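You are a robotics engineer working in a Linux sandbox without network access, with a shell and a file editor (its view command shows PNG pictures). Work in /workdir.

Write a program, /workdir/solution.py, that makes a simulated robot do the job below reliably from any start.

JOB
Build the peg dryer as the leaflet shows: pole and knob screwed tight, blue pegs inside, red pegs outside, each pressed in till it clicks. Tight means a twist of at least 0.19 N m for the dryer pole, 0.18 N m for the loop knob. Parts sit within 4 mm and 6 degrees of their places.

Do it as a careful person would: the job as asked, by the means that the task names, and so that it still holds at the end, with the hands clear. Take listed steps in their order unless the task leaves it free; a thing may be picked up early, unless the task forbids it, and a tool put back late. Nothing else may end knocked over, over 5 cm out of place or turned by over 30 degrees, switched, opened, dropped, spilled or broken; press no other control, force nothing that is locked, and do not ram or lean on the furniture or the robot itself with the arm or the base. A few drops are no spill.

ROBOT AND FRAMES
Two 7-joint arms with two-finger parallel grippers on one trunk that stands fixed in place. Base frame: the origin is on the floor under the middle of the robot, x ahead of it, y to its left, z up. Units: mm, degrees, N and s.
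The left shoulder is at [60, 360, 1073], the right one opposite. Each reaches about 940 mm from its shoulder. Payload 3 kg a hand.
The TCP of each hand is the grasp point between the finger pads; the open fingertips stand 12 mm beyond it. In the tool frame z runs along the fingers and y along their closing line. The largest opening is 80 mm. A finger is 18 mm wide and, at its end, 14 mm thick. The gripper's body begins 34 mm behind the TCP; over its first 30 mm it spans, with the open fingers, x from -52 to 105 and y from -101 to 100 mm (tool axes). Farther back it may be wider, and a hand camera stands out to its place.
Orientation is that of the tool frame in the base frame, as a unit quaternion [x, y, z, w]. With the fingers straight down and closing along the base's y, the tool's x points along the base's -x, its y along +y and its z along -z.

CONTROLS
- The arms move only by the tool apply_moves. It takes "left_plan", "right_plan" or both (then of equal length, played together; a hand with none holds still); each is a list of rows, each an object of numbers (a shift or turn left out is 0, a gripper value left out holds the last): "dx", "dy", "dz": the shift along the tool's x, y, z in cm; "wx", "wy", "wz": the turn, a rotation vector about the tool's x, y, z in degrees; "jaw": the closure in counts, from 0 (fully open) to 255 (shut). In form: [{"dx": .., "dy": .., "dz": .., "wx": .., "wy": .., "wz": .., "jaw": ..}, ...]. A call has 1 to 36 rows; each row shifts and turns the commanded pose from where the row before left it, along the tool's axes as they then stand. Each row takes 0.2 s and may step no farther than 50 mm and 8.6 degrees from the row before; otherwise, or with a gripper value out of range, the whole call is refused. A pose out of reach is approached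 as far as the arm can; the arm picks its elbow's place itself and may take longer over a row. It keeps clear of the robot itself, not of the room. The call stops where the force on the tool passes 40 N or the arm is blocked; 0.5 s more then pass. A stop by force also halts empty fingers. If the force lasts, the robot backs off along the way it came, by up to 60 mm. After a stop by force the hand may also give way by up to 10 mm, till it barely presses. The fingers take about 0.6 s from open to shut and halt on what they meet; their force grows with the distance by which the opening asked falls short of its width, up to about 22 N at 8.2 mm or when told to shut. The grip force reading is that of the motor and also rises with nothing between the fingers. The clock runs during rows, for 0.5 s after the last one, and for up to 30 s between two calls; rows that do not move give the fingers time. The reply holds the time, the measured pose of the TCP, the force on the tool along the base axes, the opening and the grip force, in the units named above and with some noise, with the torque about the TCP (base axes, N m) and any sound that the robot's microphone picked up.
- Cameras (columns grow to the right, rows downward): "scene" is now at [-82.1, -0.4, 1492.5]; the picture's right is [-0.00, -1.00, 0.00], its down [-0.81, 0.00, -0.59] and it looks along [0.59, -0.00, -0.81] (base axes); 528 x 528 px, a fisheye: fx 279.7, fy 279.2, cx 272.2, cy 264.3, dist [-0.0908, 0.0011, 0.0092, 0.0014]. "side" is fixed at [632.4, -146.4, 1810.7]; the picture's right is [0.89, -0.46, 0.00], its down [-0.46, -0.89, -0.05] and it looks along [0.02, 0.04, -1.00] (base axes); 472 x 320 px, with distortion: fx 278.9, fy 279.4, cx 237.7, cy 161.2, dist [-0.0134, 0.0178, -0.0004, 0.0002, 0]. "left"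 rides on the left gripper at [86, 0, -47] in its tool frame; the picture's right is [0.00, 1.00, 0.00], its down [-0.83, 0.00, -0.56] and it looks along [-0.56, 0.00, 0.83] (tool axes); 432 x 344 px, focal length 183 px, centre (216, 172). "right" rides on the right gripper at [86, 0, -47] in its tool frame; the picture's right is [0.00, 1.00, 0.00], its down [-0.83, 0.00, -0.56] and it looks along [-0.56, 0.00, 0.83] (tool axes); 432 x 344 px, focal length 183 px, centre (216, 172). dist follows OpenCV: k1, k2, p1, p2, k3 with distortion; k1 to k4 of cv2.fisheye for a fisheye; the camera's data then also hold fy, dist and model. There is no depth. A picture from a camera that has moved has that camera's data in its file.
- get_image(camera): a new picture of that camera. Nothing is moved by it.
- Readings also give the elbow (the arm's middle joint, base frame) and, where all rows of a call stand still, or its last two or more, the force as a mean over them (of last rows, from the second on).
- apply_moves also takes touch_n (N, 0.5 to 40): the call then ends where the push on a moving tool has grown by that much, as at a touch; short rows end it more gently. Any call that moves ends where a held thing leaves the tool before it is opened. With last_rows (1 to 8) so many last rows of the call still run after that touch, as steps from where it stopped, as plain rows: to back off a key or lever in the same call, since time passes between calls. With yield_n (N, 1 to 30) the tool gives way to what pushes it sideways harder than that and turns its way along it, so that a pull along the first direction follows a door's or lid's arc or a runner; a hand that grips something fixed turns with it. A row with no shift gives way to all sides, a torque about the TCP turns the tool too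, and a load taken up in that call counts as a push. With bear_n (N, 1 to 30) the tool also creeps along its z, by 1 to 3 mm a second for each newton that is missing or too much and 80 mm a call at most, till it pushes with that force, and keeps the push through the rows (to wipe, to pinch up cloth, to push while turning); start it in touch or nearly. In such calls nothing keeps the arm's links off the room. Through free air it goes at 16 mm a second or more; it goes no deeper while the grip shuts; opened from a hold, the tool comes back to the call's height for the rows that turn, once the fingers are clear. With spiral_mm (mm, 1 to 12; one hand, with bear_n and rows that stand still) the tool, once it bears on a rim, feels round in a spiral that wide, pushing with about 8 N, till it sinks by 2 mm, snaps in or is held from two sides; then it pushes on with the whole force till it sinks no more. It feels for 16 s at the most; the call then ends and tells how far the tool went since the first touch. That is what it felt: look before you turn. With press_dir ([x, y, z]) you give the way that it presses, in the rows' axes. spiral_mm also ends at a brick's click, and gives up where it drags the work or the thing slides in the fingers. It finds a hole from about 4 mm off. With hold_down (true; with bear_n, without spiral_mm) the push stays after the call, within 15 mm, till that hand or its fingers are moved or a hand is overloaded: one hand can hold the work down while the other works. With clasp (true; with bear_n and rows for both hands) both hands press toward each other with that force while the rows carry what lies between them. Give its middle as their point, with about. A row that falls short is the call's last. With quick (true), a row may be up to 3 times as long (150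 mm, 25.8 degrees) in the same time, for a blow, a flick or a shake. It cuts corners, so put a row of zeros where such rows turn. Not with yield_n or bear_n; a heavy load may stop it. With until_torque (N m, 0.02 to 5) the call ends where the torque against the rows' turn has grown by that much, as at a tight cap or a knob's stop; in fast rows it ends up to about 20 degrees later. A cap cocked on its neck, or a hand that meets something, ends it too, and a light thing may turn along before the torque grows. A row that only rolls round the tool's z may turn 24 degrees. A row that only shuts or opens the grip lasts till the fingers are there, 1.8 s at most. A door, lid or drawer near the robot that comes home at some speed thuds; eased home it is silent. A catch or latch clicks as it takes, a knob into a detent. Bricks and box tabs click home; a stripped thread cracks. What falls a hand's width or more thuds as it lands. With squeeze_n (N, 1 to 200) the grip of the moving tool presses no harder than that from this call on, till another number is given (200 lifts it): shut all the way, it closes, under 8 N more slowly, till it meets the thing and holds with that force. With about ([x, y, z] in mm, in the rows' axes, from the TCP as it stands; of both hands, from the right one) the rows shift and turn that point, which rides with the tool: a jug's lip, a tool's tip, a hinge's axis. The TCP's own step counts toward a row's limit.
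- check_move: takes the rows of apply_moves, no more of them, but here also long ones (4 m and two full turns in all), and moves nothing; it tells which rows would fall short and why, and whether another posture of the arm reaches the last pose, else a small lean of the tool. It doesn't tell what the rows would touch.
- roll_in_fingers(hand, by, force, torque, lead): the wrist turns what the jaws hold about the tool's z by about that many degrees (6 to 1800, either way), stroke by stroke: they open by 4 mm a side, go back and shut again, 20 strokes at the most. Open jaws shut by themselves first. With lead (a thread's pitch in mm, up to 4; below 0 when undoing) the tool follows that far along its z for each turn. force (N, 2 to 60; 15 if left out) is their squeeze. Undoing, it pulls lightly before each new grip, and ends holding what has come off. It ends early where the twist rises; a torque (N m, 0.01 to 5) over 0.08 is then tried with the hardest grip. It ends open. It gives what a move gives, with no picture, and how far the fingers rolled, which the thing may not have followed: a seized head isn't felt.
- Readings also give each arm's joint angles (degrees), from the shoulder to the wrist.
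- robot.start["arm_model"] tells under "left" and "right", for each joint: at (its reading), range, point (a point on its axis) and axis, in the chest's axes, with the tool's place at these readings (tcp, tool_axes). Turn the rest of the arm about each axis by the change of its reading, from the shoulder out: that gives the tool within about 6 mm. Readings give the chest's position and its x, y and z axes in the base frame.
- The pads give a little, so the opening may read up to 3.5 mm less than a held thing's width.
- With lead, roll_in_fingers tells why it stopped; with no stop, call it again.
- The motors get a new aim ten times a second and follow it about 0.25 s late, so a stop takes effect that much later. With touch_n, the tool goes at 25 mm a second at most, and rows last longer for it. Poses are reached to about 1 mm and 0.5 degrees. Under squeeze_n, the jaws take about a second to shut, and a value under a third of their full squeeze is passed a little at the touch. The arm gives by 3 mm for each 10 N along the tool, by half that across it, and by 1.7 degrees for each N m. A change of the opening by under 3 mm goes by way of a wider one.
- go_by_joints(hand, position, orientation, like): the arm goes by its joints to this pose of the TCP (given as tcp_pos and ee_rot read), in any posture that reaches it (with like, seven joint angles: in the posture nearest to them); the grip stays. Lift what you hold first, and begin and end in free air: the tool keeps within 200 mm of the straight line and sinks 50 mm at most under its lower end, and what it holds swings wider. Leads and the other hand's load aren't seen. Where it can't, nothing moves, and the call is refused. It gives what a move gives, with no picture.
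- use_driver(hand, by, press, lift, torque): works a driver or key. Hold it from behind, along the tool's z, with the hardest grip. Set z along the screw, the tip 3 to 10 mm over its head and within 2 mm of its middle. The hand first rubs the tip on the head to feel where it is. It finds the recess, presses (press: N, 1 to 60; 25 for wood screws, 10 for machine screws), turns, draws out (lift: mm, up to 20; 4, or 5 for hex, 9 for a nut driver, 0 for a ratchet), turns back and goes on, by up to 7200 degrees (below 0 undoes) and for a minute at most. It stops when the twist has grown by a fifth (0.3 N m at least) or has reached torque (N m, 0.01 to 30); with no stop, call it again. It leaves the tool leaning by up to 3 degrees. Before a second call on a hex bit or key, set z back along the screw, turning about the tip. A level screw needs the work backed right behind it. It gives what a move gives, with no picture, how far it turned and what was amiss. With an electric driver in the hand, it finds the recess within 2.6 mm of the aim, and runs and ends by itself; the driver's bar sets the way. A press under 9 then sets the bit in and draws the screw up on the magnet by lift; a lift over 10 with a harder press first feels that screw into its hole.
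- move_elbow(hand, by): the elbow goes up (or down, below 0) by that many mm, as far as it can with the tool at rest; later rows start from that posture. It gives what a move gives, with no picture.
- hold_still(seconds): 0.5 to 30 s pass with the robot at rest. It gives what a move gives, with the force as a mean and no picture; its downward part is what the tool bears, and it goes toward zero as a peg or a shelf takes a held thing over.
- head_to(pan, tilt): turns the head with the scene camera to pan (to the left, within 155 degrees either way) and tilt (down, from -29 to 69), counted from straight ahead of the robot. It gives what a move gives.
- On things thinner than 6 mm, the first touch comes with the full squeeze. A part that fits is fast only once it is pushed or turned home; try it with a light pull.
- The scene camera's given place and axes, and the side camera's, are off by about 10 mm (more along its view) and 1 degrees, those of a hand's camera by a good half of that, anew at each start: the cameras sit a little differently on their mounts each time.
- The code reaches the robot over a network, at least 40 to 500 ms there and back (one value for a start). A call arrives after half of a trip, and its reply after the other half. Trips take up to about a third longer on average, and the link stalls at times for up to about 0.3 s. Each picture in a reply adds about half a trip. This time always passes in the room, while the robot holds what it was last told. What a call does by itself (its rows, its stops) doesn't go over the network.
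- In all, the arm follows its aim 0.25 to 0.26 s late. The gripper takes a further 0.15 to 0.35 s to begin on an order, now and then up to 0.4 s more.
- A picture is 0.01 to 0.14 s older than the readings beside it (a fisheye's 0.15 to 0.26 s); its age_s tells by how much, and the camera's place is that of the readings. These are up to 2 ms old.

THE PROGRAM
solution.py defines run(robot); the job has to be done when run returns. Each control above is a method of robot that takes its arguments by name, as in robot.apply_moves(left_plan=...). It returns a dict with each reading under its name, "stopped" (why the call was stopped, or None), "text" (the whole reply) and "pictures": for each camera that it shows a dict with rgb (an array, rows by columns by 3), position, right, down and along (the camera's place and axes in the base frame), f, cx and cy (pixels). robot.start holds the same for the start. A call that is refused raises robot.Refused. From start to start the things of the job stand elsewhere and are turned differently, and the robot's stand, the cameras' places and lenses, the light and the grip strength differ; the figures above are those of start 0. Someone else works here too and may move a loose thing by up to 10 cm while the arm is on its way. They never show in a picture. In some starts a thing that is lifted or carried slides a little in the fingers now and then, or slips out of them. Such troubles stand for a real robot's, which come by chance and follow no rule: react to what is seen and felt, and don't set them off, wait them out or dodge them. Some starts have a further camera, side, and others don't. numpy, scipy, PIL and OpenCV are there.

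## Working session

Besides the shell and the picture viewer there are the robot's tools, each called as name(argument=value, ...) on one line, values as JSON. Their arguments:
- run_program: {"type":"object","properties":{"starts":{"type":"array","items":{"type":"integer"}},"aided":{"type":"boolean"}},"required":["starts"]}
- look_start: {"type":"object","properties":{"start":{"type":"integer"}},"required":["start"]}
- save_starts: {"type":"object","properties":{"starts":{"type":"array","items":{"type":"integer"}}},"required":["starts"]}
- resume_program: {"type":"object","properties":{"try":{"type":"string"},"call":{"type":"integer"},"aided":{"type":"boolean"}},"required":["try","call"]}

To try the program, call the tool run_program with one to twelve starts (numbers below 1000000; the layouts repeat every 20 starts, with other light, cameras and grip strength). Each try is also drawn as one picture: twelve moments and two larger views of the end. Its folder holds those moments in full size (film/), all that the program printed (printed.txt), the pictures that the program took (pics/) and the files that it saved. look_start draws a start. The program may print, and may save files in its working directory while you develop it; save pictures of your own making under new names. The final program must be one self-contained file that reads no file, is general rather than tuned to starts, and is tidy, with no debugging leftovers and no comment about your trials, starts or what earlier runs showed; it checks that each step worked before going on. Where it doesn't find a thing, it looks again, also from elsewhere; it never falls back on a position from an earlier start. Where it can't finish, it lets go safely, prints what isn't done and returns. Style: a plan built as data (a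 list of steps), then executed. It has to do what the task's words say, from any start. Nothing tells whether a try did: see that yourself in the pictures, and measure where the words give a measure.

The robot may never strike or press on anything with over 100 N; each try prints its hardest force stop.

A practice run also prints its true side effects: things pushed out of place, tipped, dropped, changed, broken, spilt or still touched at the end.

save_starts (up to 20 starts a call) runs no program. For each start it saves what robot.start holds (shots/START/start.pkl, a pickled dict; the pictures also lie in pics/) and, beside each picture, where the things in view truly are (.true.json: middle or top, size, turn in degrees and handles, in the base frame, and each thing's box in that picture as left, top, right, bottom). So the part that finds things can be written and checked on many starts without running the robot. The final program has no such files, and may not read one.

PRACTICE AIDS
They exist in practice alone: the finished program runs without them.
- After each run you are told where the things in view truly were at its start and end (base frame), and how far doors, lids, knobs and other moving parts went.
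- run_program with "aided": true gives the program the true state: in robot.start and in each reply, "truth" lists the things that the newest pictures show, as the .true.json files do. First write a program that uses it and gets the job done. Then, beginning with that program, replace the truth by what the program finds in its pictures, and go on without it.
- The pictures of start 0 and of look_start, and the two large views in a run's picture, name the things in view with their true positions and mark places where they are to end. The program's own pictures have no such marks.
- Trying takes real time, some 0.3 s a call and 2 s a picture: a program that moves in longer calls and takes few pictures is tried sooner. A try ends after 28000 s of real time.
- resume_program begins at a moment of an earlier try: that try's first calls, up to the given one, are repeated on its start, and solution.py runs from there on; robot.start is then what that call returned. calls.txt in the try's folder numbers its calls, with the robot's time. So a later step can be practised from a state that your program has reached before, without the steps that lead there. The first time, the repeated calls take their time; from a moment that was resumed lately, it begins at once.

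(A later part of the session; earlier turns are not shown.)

```bash
cd /workdir && cat src/f_job.py
```

```text
# ----------------------------------------------------------------------------------------
# The job

STANDOFF = 60
HOVER = 25
STROKE = 285

# The torques at which three strokes in turn have to end for a part to count as tight, in N m.
TORQUES = (0.28, 0.25, 0.25)

# Sideways tries, along and across the camera's direction, where a part catches on the way in.
NUDGES = [(0, 0), (0.9, 0), (-0.9, 0), (0, 0.8), (0, -0.8), (1.8, 0), (-1.8, 0), (1, 1.2), (-1, -1.2), (1, -1.2), (-1, 1.2),
          (2.7, 0), (-2.7, 0), (0, 1.8), (0, -1.8)]

# Where a held part may be let go: what that costs, the part's pose, entry and play as for a seat, how far the
# hand may lean there, and, if it is not a seat, the pose in which the part then settles.
Place = namedtuple("Place", "cost pose entry play lean settled", defaults=[None])

# A grip on the dryer's axis: the TCP's height on the part, the width there, the hand's lean and the turn to be made.
Grip = namedtuple("Grip", "height width lean sweep", defaults=[0, 0])
HANDLES = {"knob": Grip(18, 30), "pole": Grip(197, 7.4), "foot": Grip(36, 9.6)}


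class Job(Bench):

    # Choosing grasps and places

    def room_for_foot(self, spots):
        """How near the foot's middle would be to other things at each of the spots.  What lies on the foot goes along."""
        things = [body for body in self.loose + self.fixtures if body.kind != "foot" and not self.on_foot(body)]
        points = np.vstack([body.points[:, :2] for body in things])
        return np.array([norm(points - spot, axis=1).min() for spot in spots])

    def choose_spot(self):
        """A free place for the foot where both arms reach all round the dryer."""
        spots = WORK_SPOT + grid(np.arange(0, 60, 5), steps(80, 5))[:, :2]
        self.spot = spots[np.argmin(norm(spots - WORK_SPOT, axis=1) + 10 * np.maximum(0, 96 - self.room_for_foot(spots)))]

    def spot_away_from(self, part):
        """A place for the dryer, far from the part, to which a hand can carry it in a straight line."""
        start = self.built["foot"].middle[:2]
        spots = [spot for spot in WORK_SPOT + grid(np.arange(0, 160, 20), steps(180, 20))[:, :2]
                 if min(norm(spot - hand.shoulder[:2]) for hand in self.hands.values()) < 770]
        needed = np.minimum(86, self.room_for_foot([start]) + np.arange(10) - 1)
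        return max((spot for spot in [start] + spots if all(self.room_for_foot(np.linspace(start, spot, 10)) > needed)),
                   key=lambda spot: min(280, norm(spot - part.middle[:2])) - norm(spot - start) / 4, default=start)

    def seat_places(self, seat, hand, hold):
        """The turns that the part may have in its seat.  A screw should leave the wrist room for its first turn."""
        kind, pose = KINDS[seat.kind], self.seat_pose(seat)
        poses = [pose @ spin for spin in spins(kind.period)]
        return [Place((WRIST_TURN - hand.twist(pose @ inv(hold))) / 5 if seat.pitch else 0, pose, seat.entry, seat.play, kind.lean)
                for pose in poses]

    def free_spots(self, part):
        """Roomy spots for either hand, with their costs: where the parts were laid out, or beside the board there."""
        corners = np.array([home.middle[:2] for home in self.homes])
        (near, right), (far, left) = corners.min(0), corners.max(0)
        spots = grid(np.arange(near + 10, far, 35), [*np.arange(right, left + 25, 35), right - 135, left + 135], [self.table])[:, :3]
        points = np.vstack([body.points[::3, :2] for body in self.bodies if body is not part])
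        rooms = np.array([min(norm(points - spot, axis=1).min(), norm(spot - self.spot) - 110) for spot in spots[:, :2]])
        costs = 1 + np.maximum(0, 70 - rooms) / 2 + 1000 * (rooms < 25)
        found = []
        for hand in self.hands.values():
            reach = np.abs(norm(spots[:, :2] - hand.shoulder[:2], axis=1) - 640) / 8
            found += sorted(zip(costs + reach, spots), key=lambda option: option[0])[:10]
        return found

    def clutters_at_home(self, without=None):
        """The clutter for each hand as it will be with the dryer on its spot."""
        way = shift(*(self.spot - self.built["foot"].middle[:2])) if self.astray() else np.eye(4)
        bodies = [body for body in self.loose + self.fixtures if body is not without]
        bodies += [body.copy(way @ body.pose) for body in self.built.values()]
        return [Clutter(hand, bodies, self.table) for hand in self.hands.values()]

    def resting_places(self, part, hold, stage, spots):
        """Where the part may be laid down in a rest of that stage, or without a stage, just as it is held.
        It is brought to 10 mm above these, since the fingers may reach lower than it does."""
        kind, places = KINDS[part.kind], []
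        if stage == 0 and part.kind != "pole" and kind.stand:
            entry = RACK_HEIGHT - kind.stand - 10 if "peg" in part.kind else 10
            places = [Place(0, shift(z=10) @ home.pose @ spin, entry, 15, MOST_LEAN, home.pose)
                      for home in self.vacant_homes(part.kind, part) for spin in spins(kind.period)]
        as_held = grounded(part.kind, down(0) @ hold)
        for slant, released, settled in [(0, as_held, as_held)] if stage is None else attitudes(part.kind, hold, stage):
            for cost, spot in spots:
                frames = [shift(*spot) @ spin for spin in spins(30)]
                places += [Place(cost + slant, shift(z=10) @ at @ released, 5, 25, MOST_LEAN, at @ settled) for at in frames]
        return places

    def taking(self, clutter, part, grasp):
        tool = part.pose @ grasp.approach
        cost = clutter.cost([tool @ shift(z=-back) for back in (0, STANDOFF / 2, STANDOFF)], grasp.opening)
        cost += sum(100 for snag in self.snags if separation(tool, snag) < 50)
        if cost < np.inf and not np.allclose(grasp.pose, grasp.approach):
            return cost if part.copy(shift(z=3) @ tool @ inv(grasp.pose)).clearance(clutter.bodies) > 0 else np.inf
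        return cost

    def best_place(self, clutter, part, grasp, places, yaw, onward=None, margin=1.5):
        """The cost of the best of the places for a part held in that grasp, and that place.
        With onward, a clutter for each hand, one of them must be able to take the part up again from there."""
        def extra(place):
            tool = place.pose @ grasp.pose
            laid = place.settled is not None and part.copy(place.settled)
            if laid and place.cost and laid.clearance(clutter.bodies) < 8:
                return np.inf
            tools = [tool, shift(z=place.entry + HOVER) @ tool, tool @ shift(z=-STANDOFF)]
            cost = clutter.cost(tools, opening_for(grasp.width), margin)
            if onward and cost < np.inf:
                options = [(30 * (other.hand is not self.user), (other, laid, again)) for other in onward for again in grasps(laid, True)]
                cost += cheapest(options, lambda option: self.taking(*option), 10)[0]
            return cost

        options = [(place.cost + abs(clutter.hand.yaw(place.pose @ grasp.pose) - yaw) / 25, place)
                   for place in places if lean_of(place.pose @ grasp.pose) < place.lean]
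        return cheapest(options, extra, 20 if onward else 0)

    def best_grasp(self, hand, part, places, onward=None):
        """The best grasp with which that hand can take the part to one of the places, which depend on the hold."""
        clutter = self.clutter(hand, part)

        def extra(grasp):
            cost, yaw = self.taking(clutter, part, grasp), hand.yaw(part.pose @ grasp.approach)
            return cost if cost == np.inf else cost + self.best_place(clutter, part, grasp, places(inv(grasp.pose)), yaw, onward)[0]

        options = [(grasp.cost + abs(hand.yaw(part.pose @ grasp.approach) - hand.yaw(hand.aim)) / 25, grasp) for grasp in grasps(part)]
        return cheapest(options, extra, 40 if onward else 0)[1]

    def plan(self, parts, seat):
        """A hand, a part and a grasp that take the part to the seat, or else to where it lies better; or None."""
        for hand, part in itertools.product(self.both_hands(), parts):
            grasp = self.best_grasp(hand, part, lambda hold: self.seat_places(seat, hand, hold))
            if grasp:
                return hand, part, grasp
        for part in parts:
            spots, onward = self.free_spots(part), self.clutters_at_home(part)
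            for stage, hand in itertools.product(range(KINDS[part.kind].rests[rest_of(part)[0]].stage + 1), self.both_hands()):
                grasp = self.best_grasp(hand, part, lambda hold: self.resting_places(part, hold, stage, spots), onward)
                if grasp:
                    return hand, part, grasp
        return None

    def place_for_load(self, places, onward=None):
        hand = self.hand
        held = hand.grasp._replace(pose=inv(hand.hold))
        return self.best_place(self.clutter(), hand.load, held, places, hand.yaw(hand.aim), onward, -1.5)[1]

    # Handling the parts

    def reach_in(self, goal, what):
        """Moves the open fingers round a part, feeling for anything in the way."""
        hand = self.hand
        if hand.path().to(goal @ shift(z=-5), pace=5).to(goal, pace=2.5).rest(1).run(touch_n=5):
            if norm(place_of(hand.pose) - place_of(goal)) > 4:
                self.snags.append(goal)
                raise Trouble("the fingers met something on the way to the " + what)
            hand.path().back(1, 1).rest(1).run()

    def lift_for(self, part):
        """How far the part must rise to be free of its holder or seat."""
        others = [body for body in self.bodies if body is not part]
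        return next((rise for rise in range(10, 91, 10) if part.copy(shift(z=rise) @ part.pose).clearance(others, 8) > 6), 10)

    def pick(self, part, grasp):
        hand = self.hand
        for reach in (15, 6):
            self.travel(part.pose @ grasp.approach @ shift(z=-STANDOFF), grasp.opening)
            if self.locate(part, hand.look(), reach) < 3:
                break
        self.reach_in(part.pose @ grasp.approach, part.kind)
        self.locate(part, hand.look(), 6)
        off = inv(hand.pose) @ part.pose @ grasp.approach
        if norm(place_of(off)[:2]) > 2.5:
            hand.path().to(hand.aim @ shift(*place_of(off)[:2]), pace=3).rest(1).run(touch_n=5)
            off = inv(hand.pose) @ part.pose @ grasp.approach
        start, lift = hand.aim, self.lift_for(part)
        self.loose.remove(part)
        hand.load, hand.grasp = part, grasp
        hand.hold = hand.gripped = shift(off[0, 3], 0, off[2, 3]) @ turn(y=rotvec(off)[1]) @ inv(grasp.pose)
        hand.path().jaw(0).up(6, 3).up(lift - 6, 12).run()
        if not hand.holds(grasp.width):
            hand.load = None
            hand.path().to(start, pace=5).run(touch_n=4)
            raise Trouble("the fingers missed the %s" % part.kind)

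    def let_go(self, width):
        self.hand.load = None
        self.hand.path().jaw(opening_for(width)).back(STANDOFF, 15).rest(2).run()

    def lower(self, place):
        """Lowers the held part into the place by touch, trying a little aside where it catches."""
        hand, height = self.hand, place.entry + 2
        tool = place.pose @ inv(hand.hold)
        ahead = turn(z=hand.yaw(tool))[:3, :2]
        for nudge in NUDGES:
            goal = shift(*(ahead @ nudge)) @ tool
            path = hand.path().to(shift(z=height + 2) @ goal, pace=5).rest(1)
            if not path.to(shift(z=-place.play - 10) @ goal, pace=3).run(touch_n=5):
                raise Trouble("the %s met nothing at its place" % hand.load.kind)
            height = hand.pose[2, 3] - tool[2, 3]
            if height < place.play:
                return
            if height > place.entry + 8:
                break
        raise Trouble("the %s does not go into its place" % hand.load.kind)

    def set_down(self):
        """Lays the held part down where it can best be taken up again."""
        hand, part = self.hand, self.hand.load
        spots, onward = self.free_spots(part), self.clutters_at_home()
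        for stage, again in [(0, onward), (1, onward), (2, onward), (0, None), (None, None)]:
            place = self.place_for_load(self.resting_places(part, hand.hold, stage, spots), again)
            if place:
                break
        else:
            raise Trouble("there is no place to lay the %s down" % part.kind)
        self.travel(shift(z=place.entry + HOVER) @ place.pose @ inv(hand.hold))
        self.check_load(hand.look())
        self.lower(place)
        self.let_go(hand.grasp.width)
        self.inspect(part.kind, part.copy(place.settled).middle)

    def sits_in(self, part, seat):
        """Whether a loose part has already got into the seat; a peg may still stand proud."""
        off = inv(self.seat_pose(seat)) @ part.pose
        return (norm(off[:2, 3]) < 4 and -4 < off[2, 3] < seat.play + 13 * ("peg" in seat.kind) and tilt_of(off) < 10
                and (seat.kind != "arm" or abs(yaw_of(off)) < 10))

    def fetch(self, seat):
        """Gets a part into the fingers of a hand, held so that it can go into the seat.  One that lies badly is first
        laid down better, and the dryer is carried aside if it is in the way.
        Returns False if a part turns out to be in the seat already."""
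        for _ in range(8):
            if self.hand.load:
                if self.place_for_load(self.seat_places(seat, self.hand, self.hand.hold)):
                    return True
                self.set_down()
                self.centre_dryer()
            if self.missing(seat.kind):
                self.take_stock(seat.kind)
            if not seat.onto:
                self.choose_spot()
            parts = sorted((part for part in self.loose if part.kind == seat.kind),
                           key=lambda part: norm(place_of(part.pose) - place_of(self.seat_pose(seat))))
            if parts and self.sits_in(parts[0], seat):
                self.loose.remove(parts[0])
                self.built[seat.name] = parts[0]
                return False
            plan = self.plan(parts, seat)
            if plan:
                self.take_over(plan[0])
                self.pick(plan[1], plan[2])
            elif parts and self.built and not self.astray():
                self.carry_dryer(self.spot_away_from(parts[0]))
            else:
                raise Trouble("no %s is to be seen where it can be gripped" % seat.kind)
        raise Trouble("the %s can't be gripped so that it goes in" % seat.kind)

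    def bring(self, seat):
        """Carries the held part to just above its seat, looking at both.  Returns the place to lower it into."""
        hand = self.hand
        for looks in range(5):
            place = self.place_for_load(self.seat_places(seat, hand, hand.hold))
            if not place:
                raise Trouble("there is no way to bring the %s to its place" % seat.name)
            above = shift(z=seat.entry + HOVER) @ place.pose @ inv(hand.hold)
            off = inv(hand.aim) @ above
            if looks and norm(place_of(off)) < 3 and norm(rotvec(off)) < 3:
                return place
            self.travel(above)
            view = hand.look()
            if not self.check_load(view):
                raise Trouble("the %s is not properly in the fingers" % seat.kind)
            if seat.onto:
                self.track_dryer([view])
        raise Trouble("the %s does not keep still" % seat.kind)

    def click(self, name):
        for force in (12, 14):
            if not self.hand.heard_click():
                self.hand.path().up(-9, 1).run(touch_n=force)
        if self.hand.heard_click():
            self.fast.add(name)

    def press_home(self, seat):
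        """Presses on the head of a peg that has not been heard to click."""
        hand, peg = self.hand, self.built[seat.name]
        clutter, head = self.clutter(without=peg), self.seat_pose(seat) @ shift(z=peg.shape.height + 12)
        options = [(pitch + abs(hand.twist(head @ spin @ down(0))) / 25, head @ spin @ down(0, pitch))
                   for spin in spins(0) for pitch in (0, 15)]
        tool = cheapest(options, lambda tool: clutter.cost([tool, shift(z=40) @ tool], 0))[1]
        if tool is None:
            raise Trouble("there is no way to press on the " + seat.name)
        self.travel(shift(z=40) @ tool, 0)
        hand.path().to(shift(z=-4) @ tool, pace=3).run(touch_n=4)
        self.click(seat.name)
        peg.pose = self.seat_pose(seat)
        hand.path().up(STANDOFF, 15).jaw(40).run()

    def start_thread(self, seat):
        """Gives the held part a first turn about its own axis, and tries with a light pull whether it holds."""
        hand = self.hand
        hand.path().swing(hand.load.middle, min(265, hand.twist(hand.aim) + 145), 7.5, seat.pitch).run()
        rest = hand.aim
        if not hand.path().up(5, 0.8).run(touch_n=3):
            raise Trouble("the thread of the %s did not take" % seat.name)
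        hand.path().to(rest, pace=2).run()

    def check_seated(self, seat, play):
        """Looks whether the part sits as deep as it should, and if it doesn't seem so, again from all sides.
        A part that does not is counted as astray."""
        for stations in (None, ALL_ROUND):
            views = self.look_round(self.built[seat.name].middle, stations) if stations else [self.hand.look()]
            if views:
                self.track_dryer(views)
                if seat.name in self.fast or self.height_in(seat, views) < play:
                    return
        del self.built[seat.name]
        raise Trouble("the %s does not sit in its place" % seat.name)

    def install(self, name):
        seat = SEATS[name]
        if name not in self.built and self.fetch(seat):
            hand, part = self.hand, self.hand.load
            self.lower(self.bring(seat))
            if "peg" in seat.kind:
                self.click(name)
            if seat.pitch:
                self.start_thread(seat)
            pose = self.seat_pose(seat)
            part.pose = pose @ shift(z=max(0, part.pose[2, 3] - pose[2, 3]) if seat.pitch else 0)
            self.built[name] = part
            self.let_go(hand.grasp.width)
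        if "peg" in seat.kind and name not in self.fast:
            self.press_home(seat)
        self.check_seated(seat, seat.play + 2 if seat.pitch else 3)

    # Turning the screwed parts

    def axis(self, name):
        return shift(*self.built.get("pole", self.built["foot"]).middle[:2], self.built[name].pose[2, 3])

    def close_in(self, name, grip):
        """Brings the open fingers round the dryer's axis, placed so that the hand can make the grip's turn.
        Returns the tool's pose relative to the part's axis."""
        hand, clutter, axis = self.hand, self.clutter(), self.axis(name)

        def extra(tool):
            turned = [axis @ turn(z=-angle) @ tool for angle in np.linspace(0, grip.sweep, grip.sweep // 15 + 1)]
            if any(abs(hand.twist(a) - hand.twist(b)) > 90 for a, b in zip(turned, turned[1:])):
                return np.inf
            return clutter.cost(turned + [turned[end] @ shift(z=-STANDOFF) for end in (0, -1)], opening_for(grip.width), 0)

        tools = [spin @ shift(z=grip.height) @ down(0, grip.lean) for spin in spins(5)]
        tool = cheapest([(abs(hand.twist(axis @ tool) + 60 * hand.sign - grip.sweep / 2) / 20, tool) for tool in tools], extra)[1]
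        if tool is None:
            raise Trouble("there is no way to get a grip on the " + name)
        self.travel(axis @ tool @ shift(z=-STANDOFF), opening_for(grip.width))
        self.track_dryer([hand.look()])
        self.reach_in(self.axis(name) @ tool, name)
        return tool

    def clasp(self, name, grip, tool, press):
        """Centres the open fingers on the part, shuts them and presses down by that many mm."""
        hand = self.hand
        self.track_dryer([hand.look()])
        hand.path().to(self.axis(name) @ tool, pace=3).jaw(0).up(-press, 1).run()
        if not hand.holds(grip.width):
            raise Trouble("the fingers missed the " + name)

    def screw_down(self, name, grip):
        """Turns a part whose thread has taken, stroke by stroke, until it resists."""
        hand, seat, part = self.hand, SEATS[name], self.built[name]
        tool, feed = self.close_in(name, grip), seat.pitch * STROKE / 360
        for _ in range(int(seat.play / feed) + 2):
            self.clasp(name, grip, tool, 0.5)
            resists = hand.path().roll(STROKE, seat.pitch).run(until_torque=0.08)
            height = part.pose[2, 3] - self.seat_pose(seat)[2, 3]
            part.pose = shift(z=-min(feed, height)) @ part.pose
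            if resists and height < 2 + feed:
                break
            turned = hand.twist(self.axis(name) @ tool) - hand.twist(hand.aim)
            hand.path().jaw(opening_for(grip.width)).roll(-turned).to(self.axis(name) @ tool).run()
        self.let_go(grip.width)
        part.pose = self.seat_pose(seat)
        views = [hand.look()]
        self.track_dryer(views)
        height = self.height_in(seat, views)
        if 3.5 < height < np.inf:
            part.pose = shift(z=height) @ part.pose
            raise Trouble("the %s still stands proud" % name)

    def tighten(self, name, grip):
        """Turns a part slowly until the torque has ended three strokes, each with a new grip."""
        hand, tool, stops = self.hand, self.close_in(name, grip), 0
        for _ in range(14):
            self.clasp(name, grip, tool, 1.5)
            axis, yaw = place_of(self.axis(name)), hand.yaw(hand.aim)
            stops += hand.path().swing(axis, grip.sweep, 2.5).run(until_torque=TORQUES[stops])
            if stops == len(TORQUES):
                self.fast.add(name)
                return self.let_go(grip.width)
            hand.path().jaw(opening_for(grip.width)).swing(axis, hand.yaw(hand.aim) - yaw, 7).up(1.5, 2).run()
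        raise Trouble("the %s does not get tight" % name)

    # After a trouble

    def back_off(self):
        """Up and away from whatever the hand was at.  A part that does not come along is left where it is."""
        hand = self.hand
        if hand.load:
            start = hand.aim
            if hand.slack(shift(z=20) @ start) < 0 or not hand.path().up(self.lift_for(hand.load), 3).run(touch_n=14):
                return
            hand.load = None
            hand.path().to(start, pace=2).run()
        path = hand.path().jaw(min(80, hand.width + 14))
        path.back(40 if hand.slack(hand.aim @ shift(z=-40)) > 0 else 0, 5).run(touch_n=8)

    def carry_dryer(self, spot):
        """Carries what is built to the spot, just clear of the table, with the hand that reaches best."""
        foot = self.built["foot"]
        ends = np.array([spot, foot.middle[:2]])
        self.take_over(min(self.hands.values(), key=lambda hand: norm(ends - hand.shoulder[:2], axis=1).max()))
        self.study()
        hand, name = self.hand, next(name for name in HANDLES if name in self.built)
        self.clasp(name, HANDLES[name], self.close_in(name, HANDLES[name]), 0)
        start, way = place_of(hand.pose), spot - foot.middle[:2]
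        hand.path().up(9, 2).rest(2).run()
        hand.path().to(shift(*way) @ hand.aim, pace=5).run(touch_n=6)
        hand.path().up(-12, 1.5).run(touch_n=8)
        self.shift_dryer(place_of(hand.pose) - start)
        self.let_go(HANDLES[name].width)
        self.study()

    def astray(self):
        return "foot" in self.built and norm(self.built["foot"].middle[:2] - self.spot) > 25

    def centre_dryer(self):
        if self.astray():
            if self.room_for_foot([self.spot])[0] < 79:
                self.choose_spot()
            self.carry_dryer(self.spot)

    def recover(self, afresh):
        """Gets ready to try a step again.  With afresh, a held part is laid down, to be gripped anew."""
        self.back_off()
        if self.hand.load and (afresh or self.astray() or self.hand is not self.user):
            self.set_down()
        self.take_over(self.user)
        if self.built:
            self.study()

    def empty_hand(self):
        if self.hand.load:
            self.set_down()


# ----------------------------------------------------------------------------------------
# The plan

Step = namedtuple("Step", "title hand action details", defaults=[{}])
PLAN = [
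    Step("move the hands aside", "left", Job.clear_the_view),
    Step("find the parts on the left", "left", Job.survey,
         dict(kinds=("hub", "disc", "arm", "knob"), marks=("hub", "disc"))),
    Step("find the parts on the right", "right", Job.survey,
         dict(kinds=("foot", "dish", "blue peg", "red peg", "pole"), marks=("blue peg", "red peg"))),
    Step("stand the foot within reach", "right", Job.install, dict(name="foot")),
    Step("lay the dish on the foot", "right", Job.install, dict(name="dish")),
    Step("start the pole on its thread", "right", Job.install, dict(name="pole")),
    Step("screw the pole down", "right", Job.screw_down, dict(name="pole", grip=Grip(170, 12, 0, STROKE))),
    Step("tighten the pole", "right", Job.tighten, dict(name="pole", grip=Grip(138, 36, 60, 45))),
    Step("measure the pole", "left", Job.study),
    Step("put the hub on", "left", Job.install, dict(name="hub")),
    *[Step("put %s in" % name, "left", Job.install, dict(name=name)) for name in ARMS],
    Step("lay the disc on", "left", Job.install, dict(name="disc")),
    Step("start the knob on its thread", "left", Job.install, dict(name="knob")),
    Step("screw the knob down", "left", Job.screw_down, dict(name="knob", grip=Grip(17, 30, 0, STROKE))),
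    Step("tighten the knob", "left", Job.tighten, dict(name="knob", grip=Grip(16, 30, 0, 85))),
    Step("measure the arms", "right", Job.study),
    *[Step("press in the " + name, "right", Job.install, dict(name=name)) for name in SEATS if "peg" in name],
    Step("take the hands away", "right", Job.park),
]
ATTEMPTS = 10


def attempt(job, robot, step):
    """Does a step, trying again after a trouble.  Returns whether it got done."""
    job.user = job.hands[step.hand]
    for count in range(ATTEMPTS):
        try:
            if count:
                job.recover(afresh=count % 2 == 0)
            job.centre_dryer()
            job.take_over(job.user)
            step.action(job, **step.details)
            return True
        except (Trouble, robot.Refused) as trouble:
            print("%s: %s" % (step.title, trouble))
    return False


def run(robot):
    job = Job(robot)
    for index, step in enumerate(PLAN):
        if not attempt(job, robot, step):
            for action in (job.back_off, job.empty_hand, job.park):
                with contextlib.suppress(Trouble, robot.Refused):
                    action()
            print("Not done:", "; ".join(left.title for left in PLAN[index:]))
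            return
        print("done:", step.title)
```

```bash
cd /workdir && cat src/e_bench.py
```

```text
# ----------------------------------------------------------------------------------------
# What is on the table

TABLE_HEIGHT = 750
BOARD = 9
RACK_HEIGHT = 62
WORK_SPOT = np.array([660, -30])

# Wide views, in sets, for the left hand and mirrored for the right: x, y, height above the table, yaw.
OVERVIEWS = [[(540, 170, 280, 0), (540, 340, 280, 0)], [(620, 90, 260, 25), (620, 400, 260, -25)],
             [(600, -20, 290, 0), (680, 250, 280, 0)]]

# Views of one point: the wrist's turn, the hand's pitch, the camera's distance and its shift sideways.
FOR_THE_CAMERA = [(-125, 0, 160, 0), (-45, 25, 180, 50), (-45, -22, 180, -50), (40, 15, 150, 0), (40, 0, 230, 70),
                  (130, 0, 160, 0)]
ALL_ROUND = [(-90, 0, 190, 0), (0, 10, 190, 0), (100, 0, 190, 0)]
CLOSE_UP = [(-110, 0, 160, 0), (-45, 5, 160, 0), (20, 15, 160, 0), (100, 0, 160, 0)]


def viewpoint(target, yaw, pitch, distance):
    """The tool pose from which the camera looks straight at the target."""
    return shift(*target) @ down(yaw, pitch) @ shift(*-place_of(CAMERA @ shift(z=distance)))


class Bench:
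    """The hands, what is known of the table, and the looking that keeps it up to date.  hand is the one at work
    and user the one that the step is meant for.  The parts are loose, in a hand or built; fast names those that
    are screwed tight or have clicked.  Homes are the places where the parts were laid out, and fixtures the
    holders there.  Snags are the tool poses on the way to which the fingers met something unknown."""

    def __init__(self, robot):
        self.hands = {side: Hand(robot, side) for side in ("left", "right")}
        self.hand = self.user = None
        self.table, self.tables, self.spot = TABLE_HEIGHT, {}, WORK_SPOT
        self.loose, self.fixtures, self.homes, self.built, self.fast = [], [], [], {}, set()
        self.snags = []

    @property
    def bodies(self):
        return self.loose + self.fixtures + list(self.built.values())

    def both_hands(self):
        return sorted(self.hands.values(), key=lambda hand: hand is not self.user)

    def missing(self, kind):
        return KINDS[kind].count - sum(body.kind == kind for body in self.bodies)

    def vacant_homes(self, kind, without=None):
        return [home for home in self.homes if KINDS[home.kind] is KINDS[kind] and all(
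            part is without or norm(part.middle - home.middle) > 20 for part in self.loose)]

    def seat_pose(self, seat):
        """Where the part is to end, upright.  The hub is turned so that the arms will suit the right hand."""
        if not seat.onto:
            return shift(*self.spot, self.table)
        mouth = self.built[seat.onto].pose @ seat.mouth
        yaw = self.hands["right"].bearing(place_of(mouth)) - 56 if seat.kind == "hub" else yaw_of(mouth)
        return shift(*place_of(mouth)) @ turn(z=yaw) @ shift(z=-seat.depth)

    # Getting about

    def clutter(self, hand=None, without=None):
        table = min(self.table, without.points[:, 2].min()) if without else self.table
        return Clutter(hand or self.hand, [body for body in self.bodies if body is not without], table)

    def travel(self, goal, width=None):
        hand = self.hand
        hand.raise_elbow()
        route = Route(self.clutter(), goal, max(hand.width, width or 0))
        for finder, margin, pace in ((route.plain, 15, 30 if hand.load else 45), (route.plain, 6, 20), (route.winding, 7, 12)):
            way = finder(margin)
            if way:
                hand.path().to(*way, pace=pace, width=width).rest(2).run()
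                return
        raise Trouble("there is no clear way")

    def parking(self, hand):
        return shift(470, 400 * hand.sign, self.table + 300) @ down(0)

    def clear_the_view(self):
        for hand in self.hands.values():
            goal = self.parking(hand)
            hand.path().up(max(0, goal[2, 3] - hand.aim[2, 3]), 40).to(goal, width=80).run()

    def park(self):
        self.travel(self.parking(self.hand))

    def take_over(self, hand):
        """Parks the other hand.  Each arm has its own idea of the table's height."""
        if self.hand is not hand:
            if self.hand:
                self.park()
            self.hand = hand
            self.raise_table(self.tables.get(hand.side, self.table) - self.table, self.bodies + self.homes)

    def raise_table(self, rise, bodies):
        self.table += rise
        for body in bodies:
            body.pose = shift(z=rise) @ body.pose

    def photograph(self, stations):
        """Pictures from the stations.  Each is a list of poses, of which the first free one is taken, if any."""
        hand, clutter, views = self.hand, self.clutter(), []
        for poses in stations:
            for pose in poses:
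                if hand.slack(pose) > 3 and clutter.gap(pose, 80) > 20:
                    self.travel(pose, None if hand.load else 80)
                    views.append(hand.look())
                    break
        return views

    def look_round(self, target, stations):
        hand = self.hand
        return self.photograph(
            [[viewpoint(target, hand.bearing(target) - hand.sign * (45 + twist), pitch, distance + more) @ shift(y=aside)
              for more in range(0, 160, 30)] for twist, pitch, distance, aside in stations])

    def outlooks(self):
        """Yields one set of pictures of the table after another, each from other places."""
        sign = self.hand.sign
        for stations in OVERVIEWS:
            yield self.photograph([[shift(x, y * sign, self.table + height + more) @ down(yaw * sign, 8) for more in (0, 50)]
                                   for x, y, height, yaw in stations])
            if stations is OVERVIEWS[0] and "foot" in self.built:
                yield self.look_round(self.built["foot"].middle, ALL_ROUND)

    # Finding the parts

    def spots(self, level, near=None, reach=150):
        spots = [np.array([x, y, level]) for x in range(540, 961, TILE) for y in range(-600, 601, TILE)]
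        return [spot for spot in spots if norm((spot - self.hand.shoulder)[:2]) < 900
                and (near is None or norm((spot - near)[:2]) < reach)]

    def find(self, views, kind):
        """Adds the parts of a kind that wait upright in their holders or on the table to the known ones."""
        rests, others = [(grounded(kind, UPRIGHT), min(SHAPES[kind].period, 180))], self.bodies
        if "peg" in kind:
            others.append(Body("rack", shift(750, 0, self.table), Shape([box(500, 1300, (0, RACK_HEIGHT))])))
        for score, body in search(views, kind, rests, self.spots(self.table + KINDS[kind].stand), others):
            if self.missing(kind) and score > 0.6 and not overlaps(body, self.loose):
                if kind == "arm":
                    self.tell_ends(views, body)
                self.loose.append(body)

    def tell_ends(self, views, arm):
        """An arm's outline is nearly the same either way round; its holes tell which way it lies."""
        rivals = [arm.copy(), arm.copy(about(shift(*arm.middle), turn(z=180)) @ arm.pose)]
        rows = grid(steps(3, 1), steps(3, 1), wz=steps(2, 1))
        scores = [sum(Freedom([rival.copy()], shift(*arm.middle), [10] * 6).scan([view], self.bodies, rows, 1, False)
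                      for view in views) for rival in rivals]
        arm.pose = rivals[int(np.argmax(scores))].pose

    def survey(self, kinds, marks):
        """Finds this hand's parts, then adjusts its camera on them, looking mainly at the marks."""
        self.loose = [part for part in self.loose if part.kind not in kinds]
        for views in self.outlooks():
            for kind in filter(self.missing, kinds):
                self.find(views, kind)
            if not any(map(self.missing, kinds)):
                break
        parts = [part for part in self.loose if part.kind in kinds]
        if sum(map(self.missing, kinds)) > 2 or all(map(self.missing, marks)):
            raise Trouble("too few of the parts are to be seen")
        self.place_fixtures()
        target = np.mean([part.middle + [0, 0, part.shape.height / 2] for part in parts if part.kind in marks], 0)
        rise, doubtful = fit_mount(views + self.look_round(target, FOR_THE_CAMERA), parts, self.bodies)
        self.raise_table(rise, [body for body in self.bodies if body not in parts])
        self.tables[self.hand.side] = self.table
        self.loose = [part for part in self.loose if part not in doubtful]
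        self.place_fixtures()

    def place_fixtures(self):
        """The pegs wait in a rack, the arms on two rails and the pole on a stand."""
        self.homes, self.fixtures = [part.copy() for part in self.loose], []
        heads, arms, poles = ([part for part in self.loose if word in part.kind] for word in ("peg", "arm", "pole"))
        if heads:
            centre, (length, width), yaw = cv2.minAreaRect(np.float32([part.middle[:2] for part in heads]))
            rack = Shape([box(length + 44, width + 44, (0, RACK_HEIGHT))])
            self.fixtures.append(Body("rack", shift(*centre, self.table) @ turn(z=yaw), rack))
        if arms:
            rows = [(arm, moved(inv(arm.pose), np.array([place_of(other.pose) for other in arms]))) for arm in arms]
            first, across = max(((arm, row[np.abs(row[:, 0]) < 8, 1]) for arm, row in rows), key=lambda row: len(row[1]))
            rails = [Block((x - 4, x + 4), (across.min() - 18, across.max() + 18), (0, 19.5)) for x in (15, 105)]
            rails.append(Block((19, 101), (across.mean() - 7, across.mean() + 7), (0, 4)))
            frame = shift(*place_of(first.pose)[:2], self.table) @ turn(z=yaw_of(first.pose))
            self.fixtures.append(Body("rails", frame, Shape(rails)))
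        for pole in poles:
            stand = Shape([box(52, 52, (0, 7.5)), Rod(5, (8, 24))])
            self.fixtures.append(Body("stand", shift(*pole.middle[:2], self.table), stand))

    def guesses(self, views, kind, near=None, reach=75):
        """Where the pictures may show a stray part, lying in any way on the table or on top of something,
        or back in a home or a seat.  Returns scores and bodies, best first."""
        others, period = self.bodies, SHAPES[kind].period
        rests = [(grounded(kind, rest.turned), period if tilt_of(rest.turned) % 180 < 1 else 360) for rest in KINDS[kind].rests]
        spots = self.spots(self.table, near, reach)
        ledges = [body.points for body in others if body.kind in ("rack", "rails", "foot", "hub", "arm")]
        tops = [{round(np.median(points[points[:, 2] > points[:, 2].mean(), 2]) - self.table, -1) for points in ledges
                 if norm((points - spot)[:, :2], axis=1).min() < 45} for spot in spots]
        spots += [spot + [0, 0, top] for spot, levels in zip(spots, tops) for top in levels]
        found = search(views, kind, rests, spots, others)
        seats = [seat for seat in SEATS.values() if seat.kind == kind and seat.onto in self.built and seat.name not in self.built]
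        for pose in [home.pose for home in self.vacant_homes(kind)] + [self.seat_pose(seat) for seat in seats]:
            body = Body(kind, pose)
            showing, share = best_views(views, body, others)
            if share > 0.2 and (near is None or norm(body.middle - near) < reach):
                rows = grid(steps(3, 1.5), steps(3, 1.5), np.arange(0, 13, 1.5), wz=steps(90 * (90 <= period <= 180), 10))
                found.append((Freedom([body], pose, [20, 20, 20, 1, 1, 200]).scan(showing, others, rows, 1.5), body))
        return sorted(found, key=lambda item: -item[0])

    def identify(self, views, kind, near):
        """Measures a stray part in close pictures, and adds it to the known ones if they bear it out."""
        others, results = self.bodies, [(0.6, None)]
        for _, guess in self.guesses(views, kind, near)[:8]:
            for level in (True, False):
                quality, body = polish(views, guess, others, level)
                sunk = self.table - body.points[:, 2].min()
                if sunk < BOARD + 2 and not overlaps(body, [other for other in others if other.kind == kind]):
                    results.append((quality + 0.04 * level, body))
        body = max(results, key=lambda result: result[0])[1]
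        if body:
            self.loose.append(body)

    def inspect(self, kind, point):
        views = self.look_round(point, CLOSE_UP)
        if views:
            self.identify(views, kind, point)

    def take_stock(self, kind):
        """Looks for the parts of a kind that are unaccounted for, if need be with the other hand too."""
        for hand in self.both_hands():
            self.take_over(hand)
            for views in self.outlooks():
                tried = []
                for score, guess in self.guesses(views, kind) if views else ():
                    if score > 0.45 and len(tried) < 3 and all(norm(guess.middle - point) > 45 for point in tried):
                        tried.append(guess.middle)
                        self.inspect(kind, guess.middle)
                        if not self.missing(kind):
                            return

    def locate(self, part, view, reach):
        """Measures a loose part anew and returns how far it is from where it was thought to be."""
        others, home, results = self.bodies, part.pose, []
        turning = part.shape.period > 0 or tilt_of(home) > 10
        for span, bonus in ((0, 0.05), (reach, 0)):
            part.pose = home
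            freedom = Freedom([part], shift(*part.middle), [5, 5, 0.2, 0, 0, 5 * turning])
            freedom.scan([view], others, grid(steps(span, 1.5), steps(span, 1.5), wz=steps(span * turning, 1.5)), 1.5)
            support = fit([view], [part], [freedom], others)[part]
            score = max(freedom.scan([view], others, grid(), 1.5, False) - 0.15, freedom.scan([view], others, grid(), 1.5))
            results.append((support + score + bonus, part.pose))
        quality, part.pose = max(results, key=lambda result: result[0])
        if quality < 1:
            self.loose.remove(part)
            raise Trouble("the %s is no longer where it was" % part.kind)
        return norm(place_of(part.pose) - place_of(home))

    # Watching the dryer and the part in the fingers

    def track_dryer(self, views, rise=0.05):
        """Measures all that is built so far.  Hub and arms have play until the knob is tight."""
        built, others = self.built, self.bodies
        everything = list(built.values())
        base = built.get("dish", built["foot"])
        whole = Freedom(everything, built["foot"].pose, [1.5, 1.5, rise, 0, 0, 0])
        showing, share = best_views(views, base, others)
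        if share > 0.15 and whole.scan(showing, others, grid(steps(9, 1.5), steps(9, 1.5)), 1.5, judges=[base]) < 0.35:
            self.refind_dryer(views, base)
        freedoms, give = [whole], 0.15 if "knob" in self.fast else 1
        freedoms += [Freedom([b], b.pose, [0.5, 0.5, 0.2, 0, 0, 0]) for b in everything if b.kind in ("foot", "dish")]
        if "hub" in built:
            cross = Freedom([b for b in everything if b.kind not in ("foot", "dish", "pole")], shift(*built["hub"].middle),
                            [0.3, 0.3, 0.1, 2 * give, 2 * give, 6])
            cross.scan(views, others, grid(wz=steps(45, 0.75)), 1.5, judges=[b for b in everything if b.kind in ("hub", "arm")])
            freedoms.append(cross)
        for name, body in built.items():
            if body.kind == "arm":
                pegs = [built[seat.name] for seat in SEATS.values() if seat.onto == name and seat.name in built]
                arm = Freedom([body] + pegs, body.pose @ shift(z=17), [0.3, 0.3, 0.2, 1.5 * give, 3 * give, 1.5])
                arm.scan(views, others, grid(wy=steps(8 * give, 1), wz=steps(3, 1)), 1, False, [body])
                freedoms.append(arm)
            elif body.kind == "disc":
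                freedoms.append(Freedom([body], body.pose, [0.3, 0.3, 0.5, 0.5, 0.5, 0]))
        fit(views, [b for b in everything if b.kind != "knob" and "peg" not in b.kind], freedoms, others)
        self.table += whole.used[2]

    def refind_dryer(self, views, base):
        found = search(views, base.kind, [(UPRIGHT, 0)], self.spots(base.pose[2, 3], base.middle), self.loose + self.fixtures)
        if not found or found[0][0] < 0.4:
            raise Trouble("the dryer is not to be seen")
        self.shift_dryer(found[0][1].middle - base.middle)
        raise Trouble("the dryer has moved")

    def on_foot(self, body):
        return "foot" in self.built and norm((body.middle - self.built["foot"].middle)[:2]) < 70

    def shift_dryer(self, way):
        for body in [*filter(self.on_foot, self.loose), *self.built.values()]:
            body.pose = shift(*way[:2]) @ body.pose

    def study(self):
        """Measures the dryer from several sides, with the hand that is to work on it."""
        top = max(body.points[:, 2].max() for body in self.built.values())
        views = self.look_round([*self.built["foot"].middle[:2], max(top - 50, self.table + 20)], ALL_ROUND)
        if not views:
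            raise Trouble("the dryer can't be looked at")
        for _ in range(2):
            self.track_dryer(views, rise=1 if len(views) > 1 else 0.05)

    def height_in(self, seat, views):
        """How far above its seat the pictures show a built part; infinite if they don't show it."""
        part = self.built[seat.name]
        others = [other for other in self.bodies if other is not part]
        trial = part.copy(shift(z=self.seat_pose(seat)[2, 3] - part.pose[2, 3]) @ part.pose)
        freedom = Freedom([trial], trial.pose, [1, 1, 5, 1, 1, 100])
        rows = grid(z=np.arange(-2, 14, 0.5), wz=steps(90 * (seat.kind == "knob"), 10))
        score = freedom.scan(best_views(views, trial, others)[0], others, rows, 0.8, False)
        part.pose = part.pose @ turn(z=freedom.used[5])
        return freedom.used[2] if score > 0.45 else np.inf

    def check_load(self, view):
        """Measures the part in the fingers, which may have slid since it was gripped.  Returns whether it shows well."""
        hand, part, others, results = self.hand, view.load, self.bodies, []
        if not hand.holds(hand.grasp.width):
            if hand.width <= SHUT:
                hand.load = None
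                raise Trouble("the %s is no longer in the fingers" % part.kind)
            return False
        slides = grid(x=steps(10, 1), z=steps(12, 1), wy=steps(15, 1.5))
        for slid, spread, rows in ((False, [0.4, 0.3, 0.4, 0.5, 0.7, 0.5], grid()), (True, [1.5, 0.4, 4, 1, 4, 1], slides)):
            part.pose = view.tool @ hand.gripped
            freedom = Freedom([part], view.tool, spread)
            freedom.scan([view], others, rows, 0.8, False)
            support = fit([view], [part], [freedom], others)[part]
            score = freedom.scan([view], others, grid(), 0.8, False)
            results.append((support + score - 0.1 * slid, support, slid, inv(view.tool) @ part.pose))
        _, support, slid, hold = max(results, key=lambda result: result[0])
        if support > 0.35:
            hand.hold, hand.gripped = hold, hold if slid else hand.gripped
        part.pose = view.tool @ hand.hold
        return support > 0.35
```

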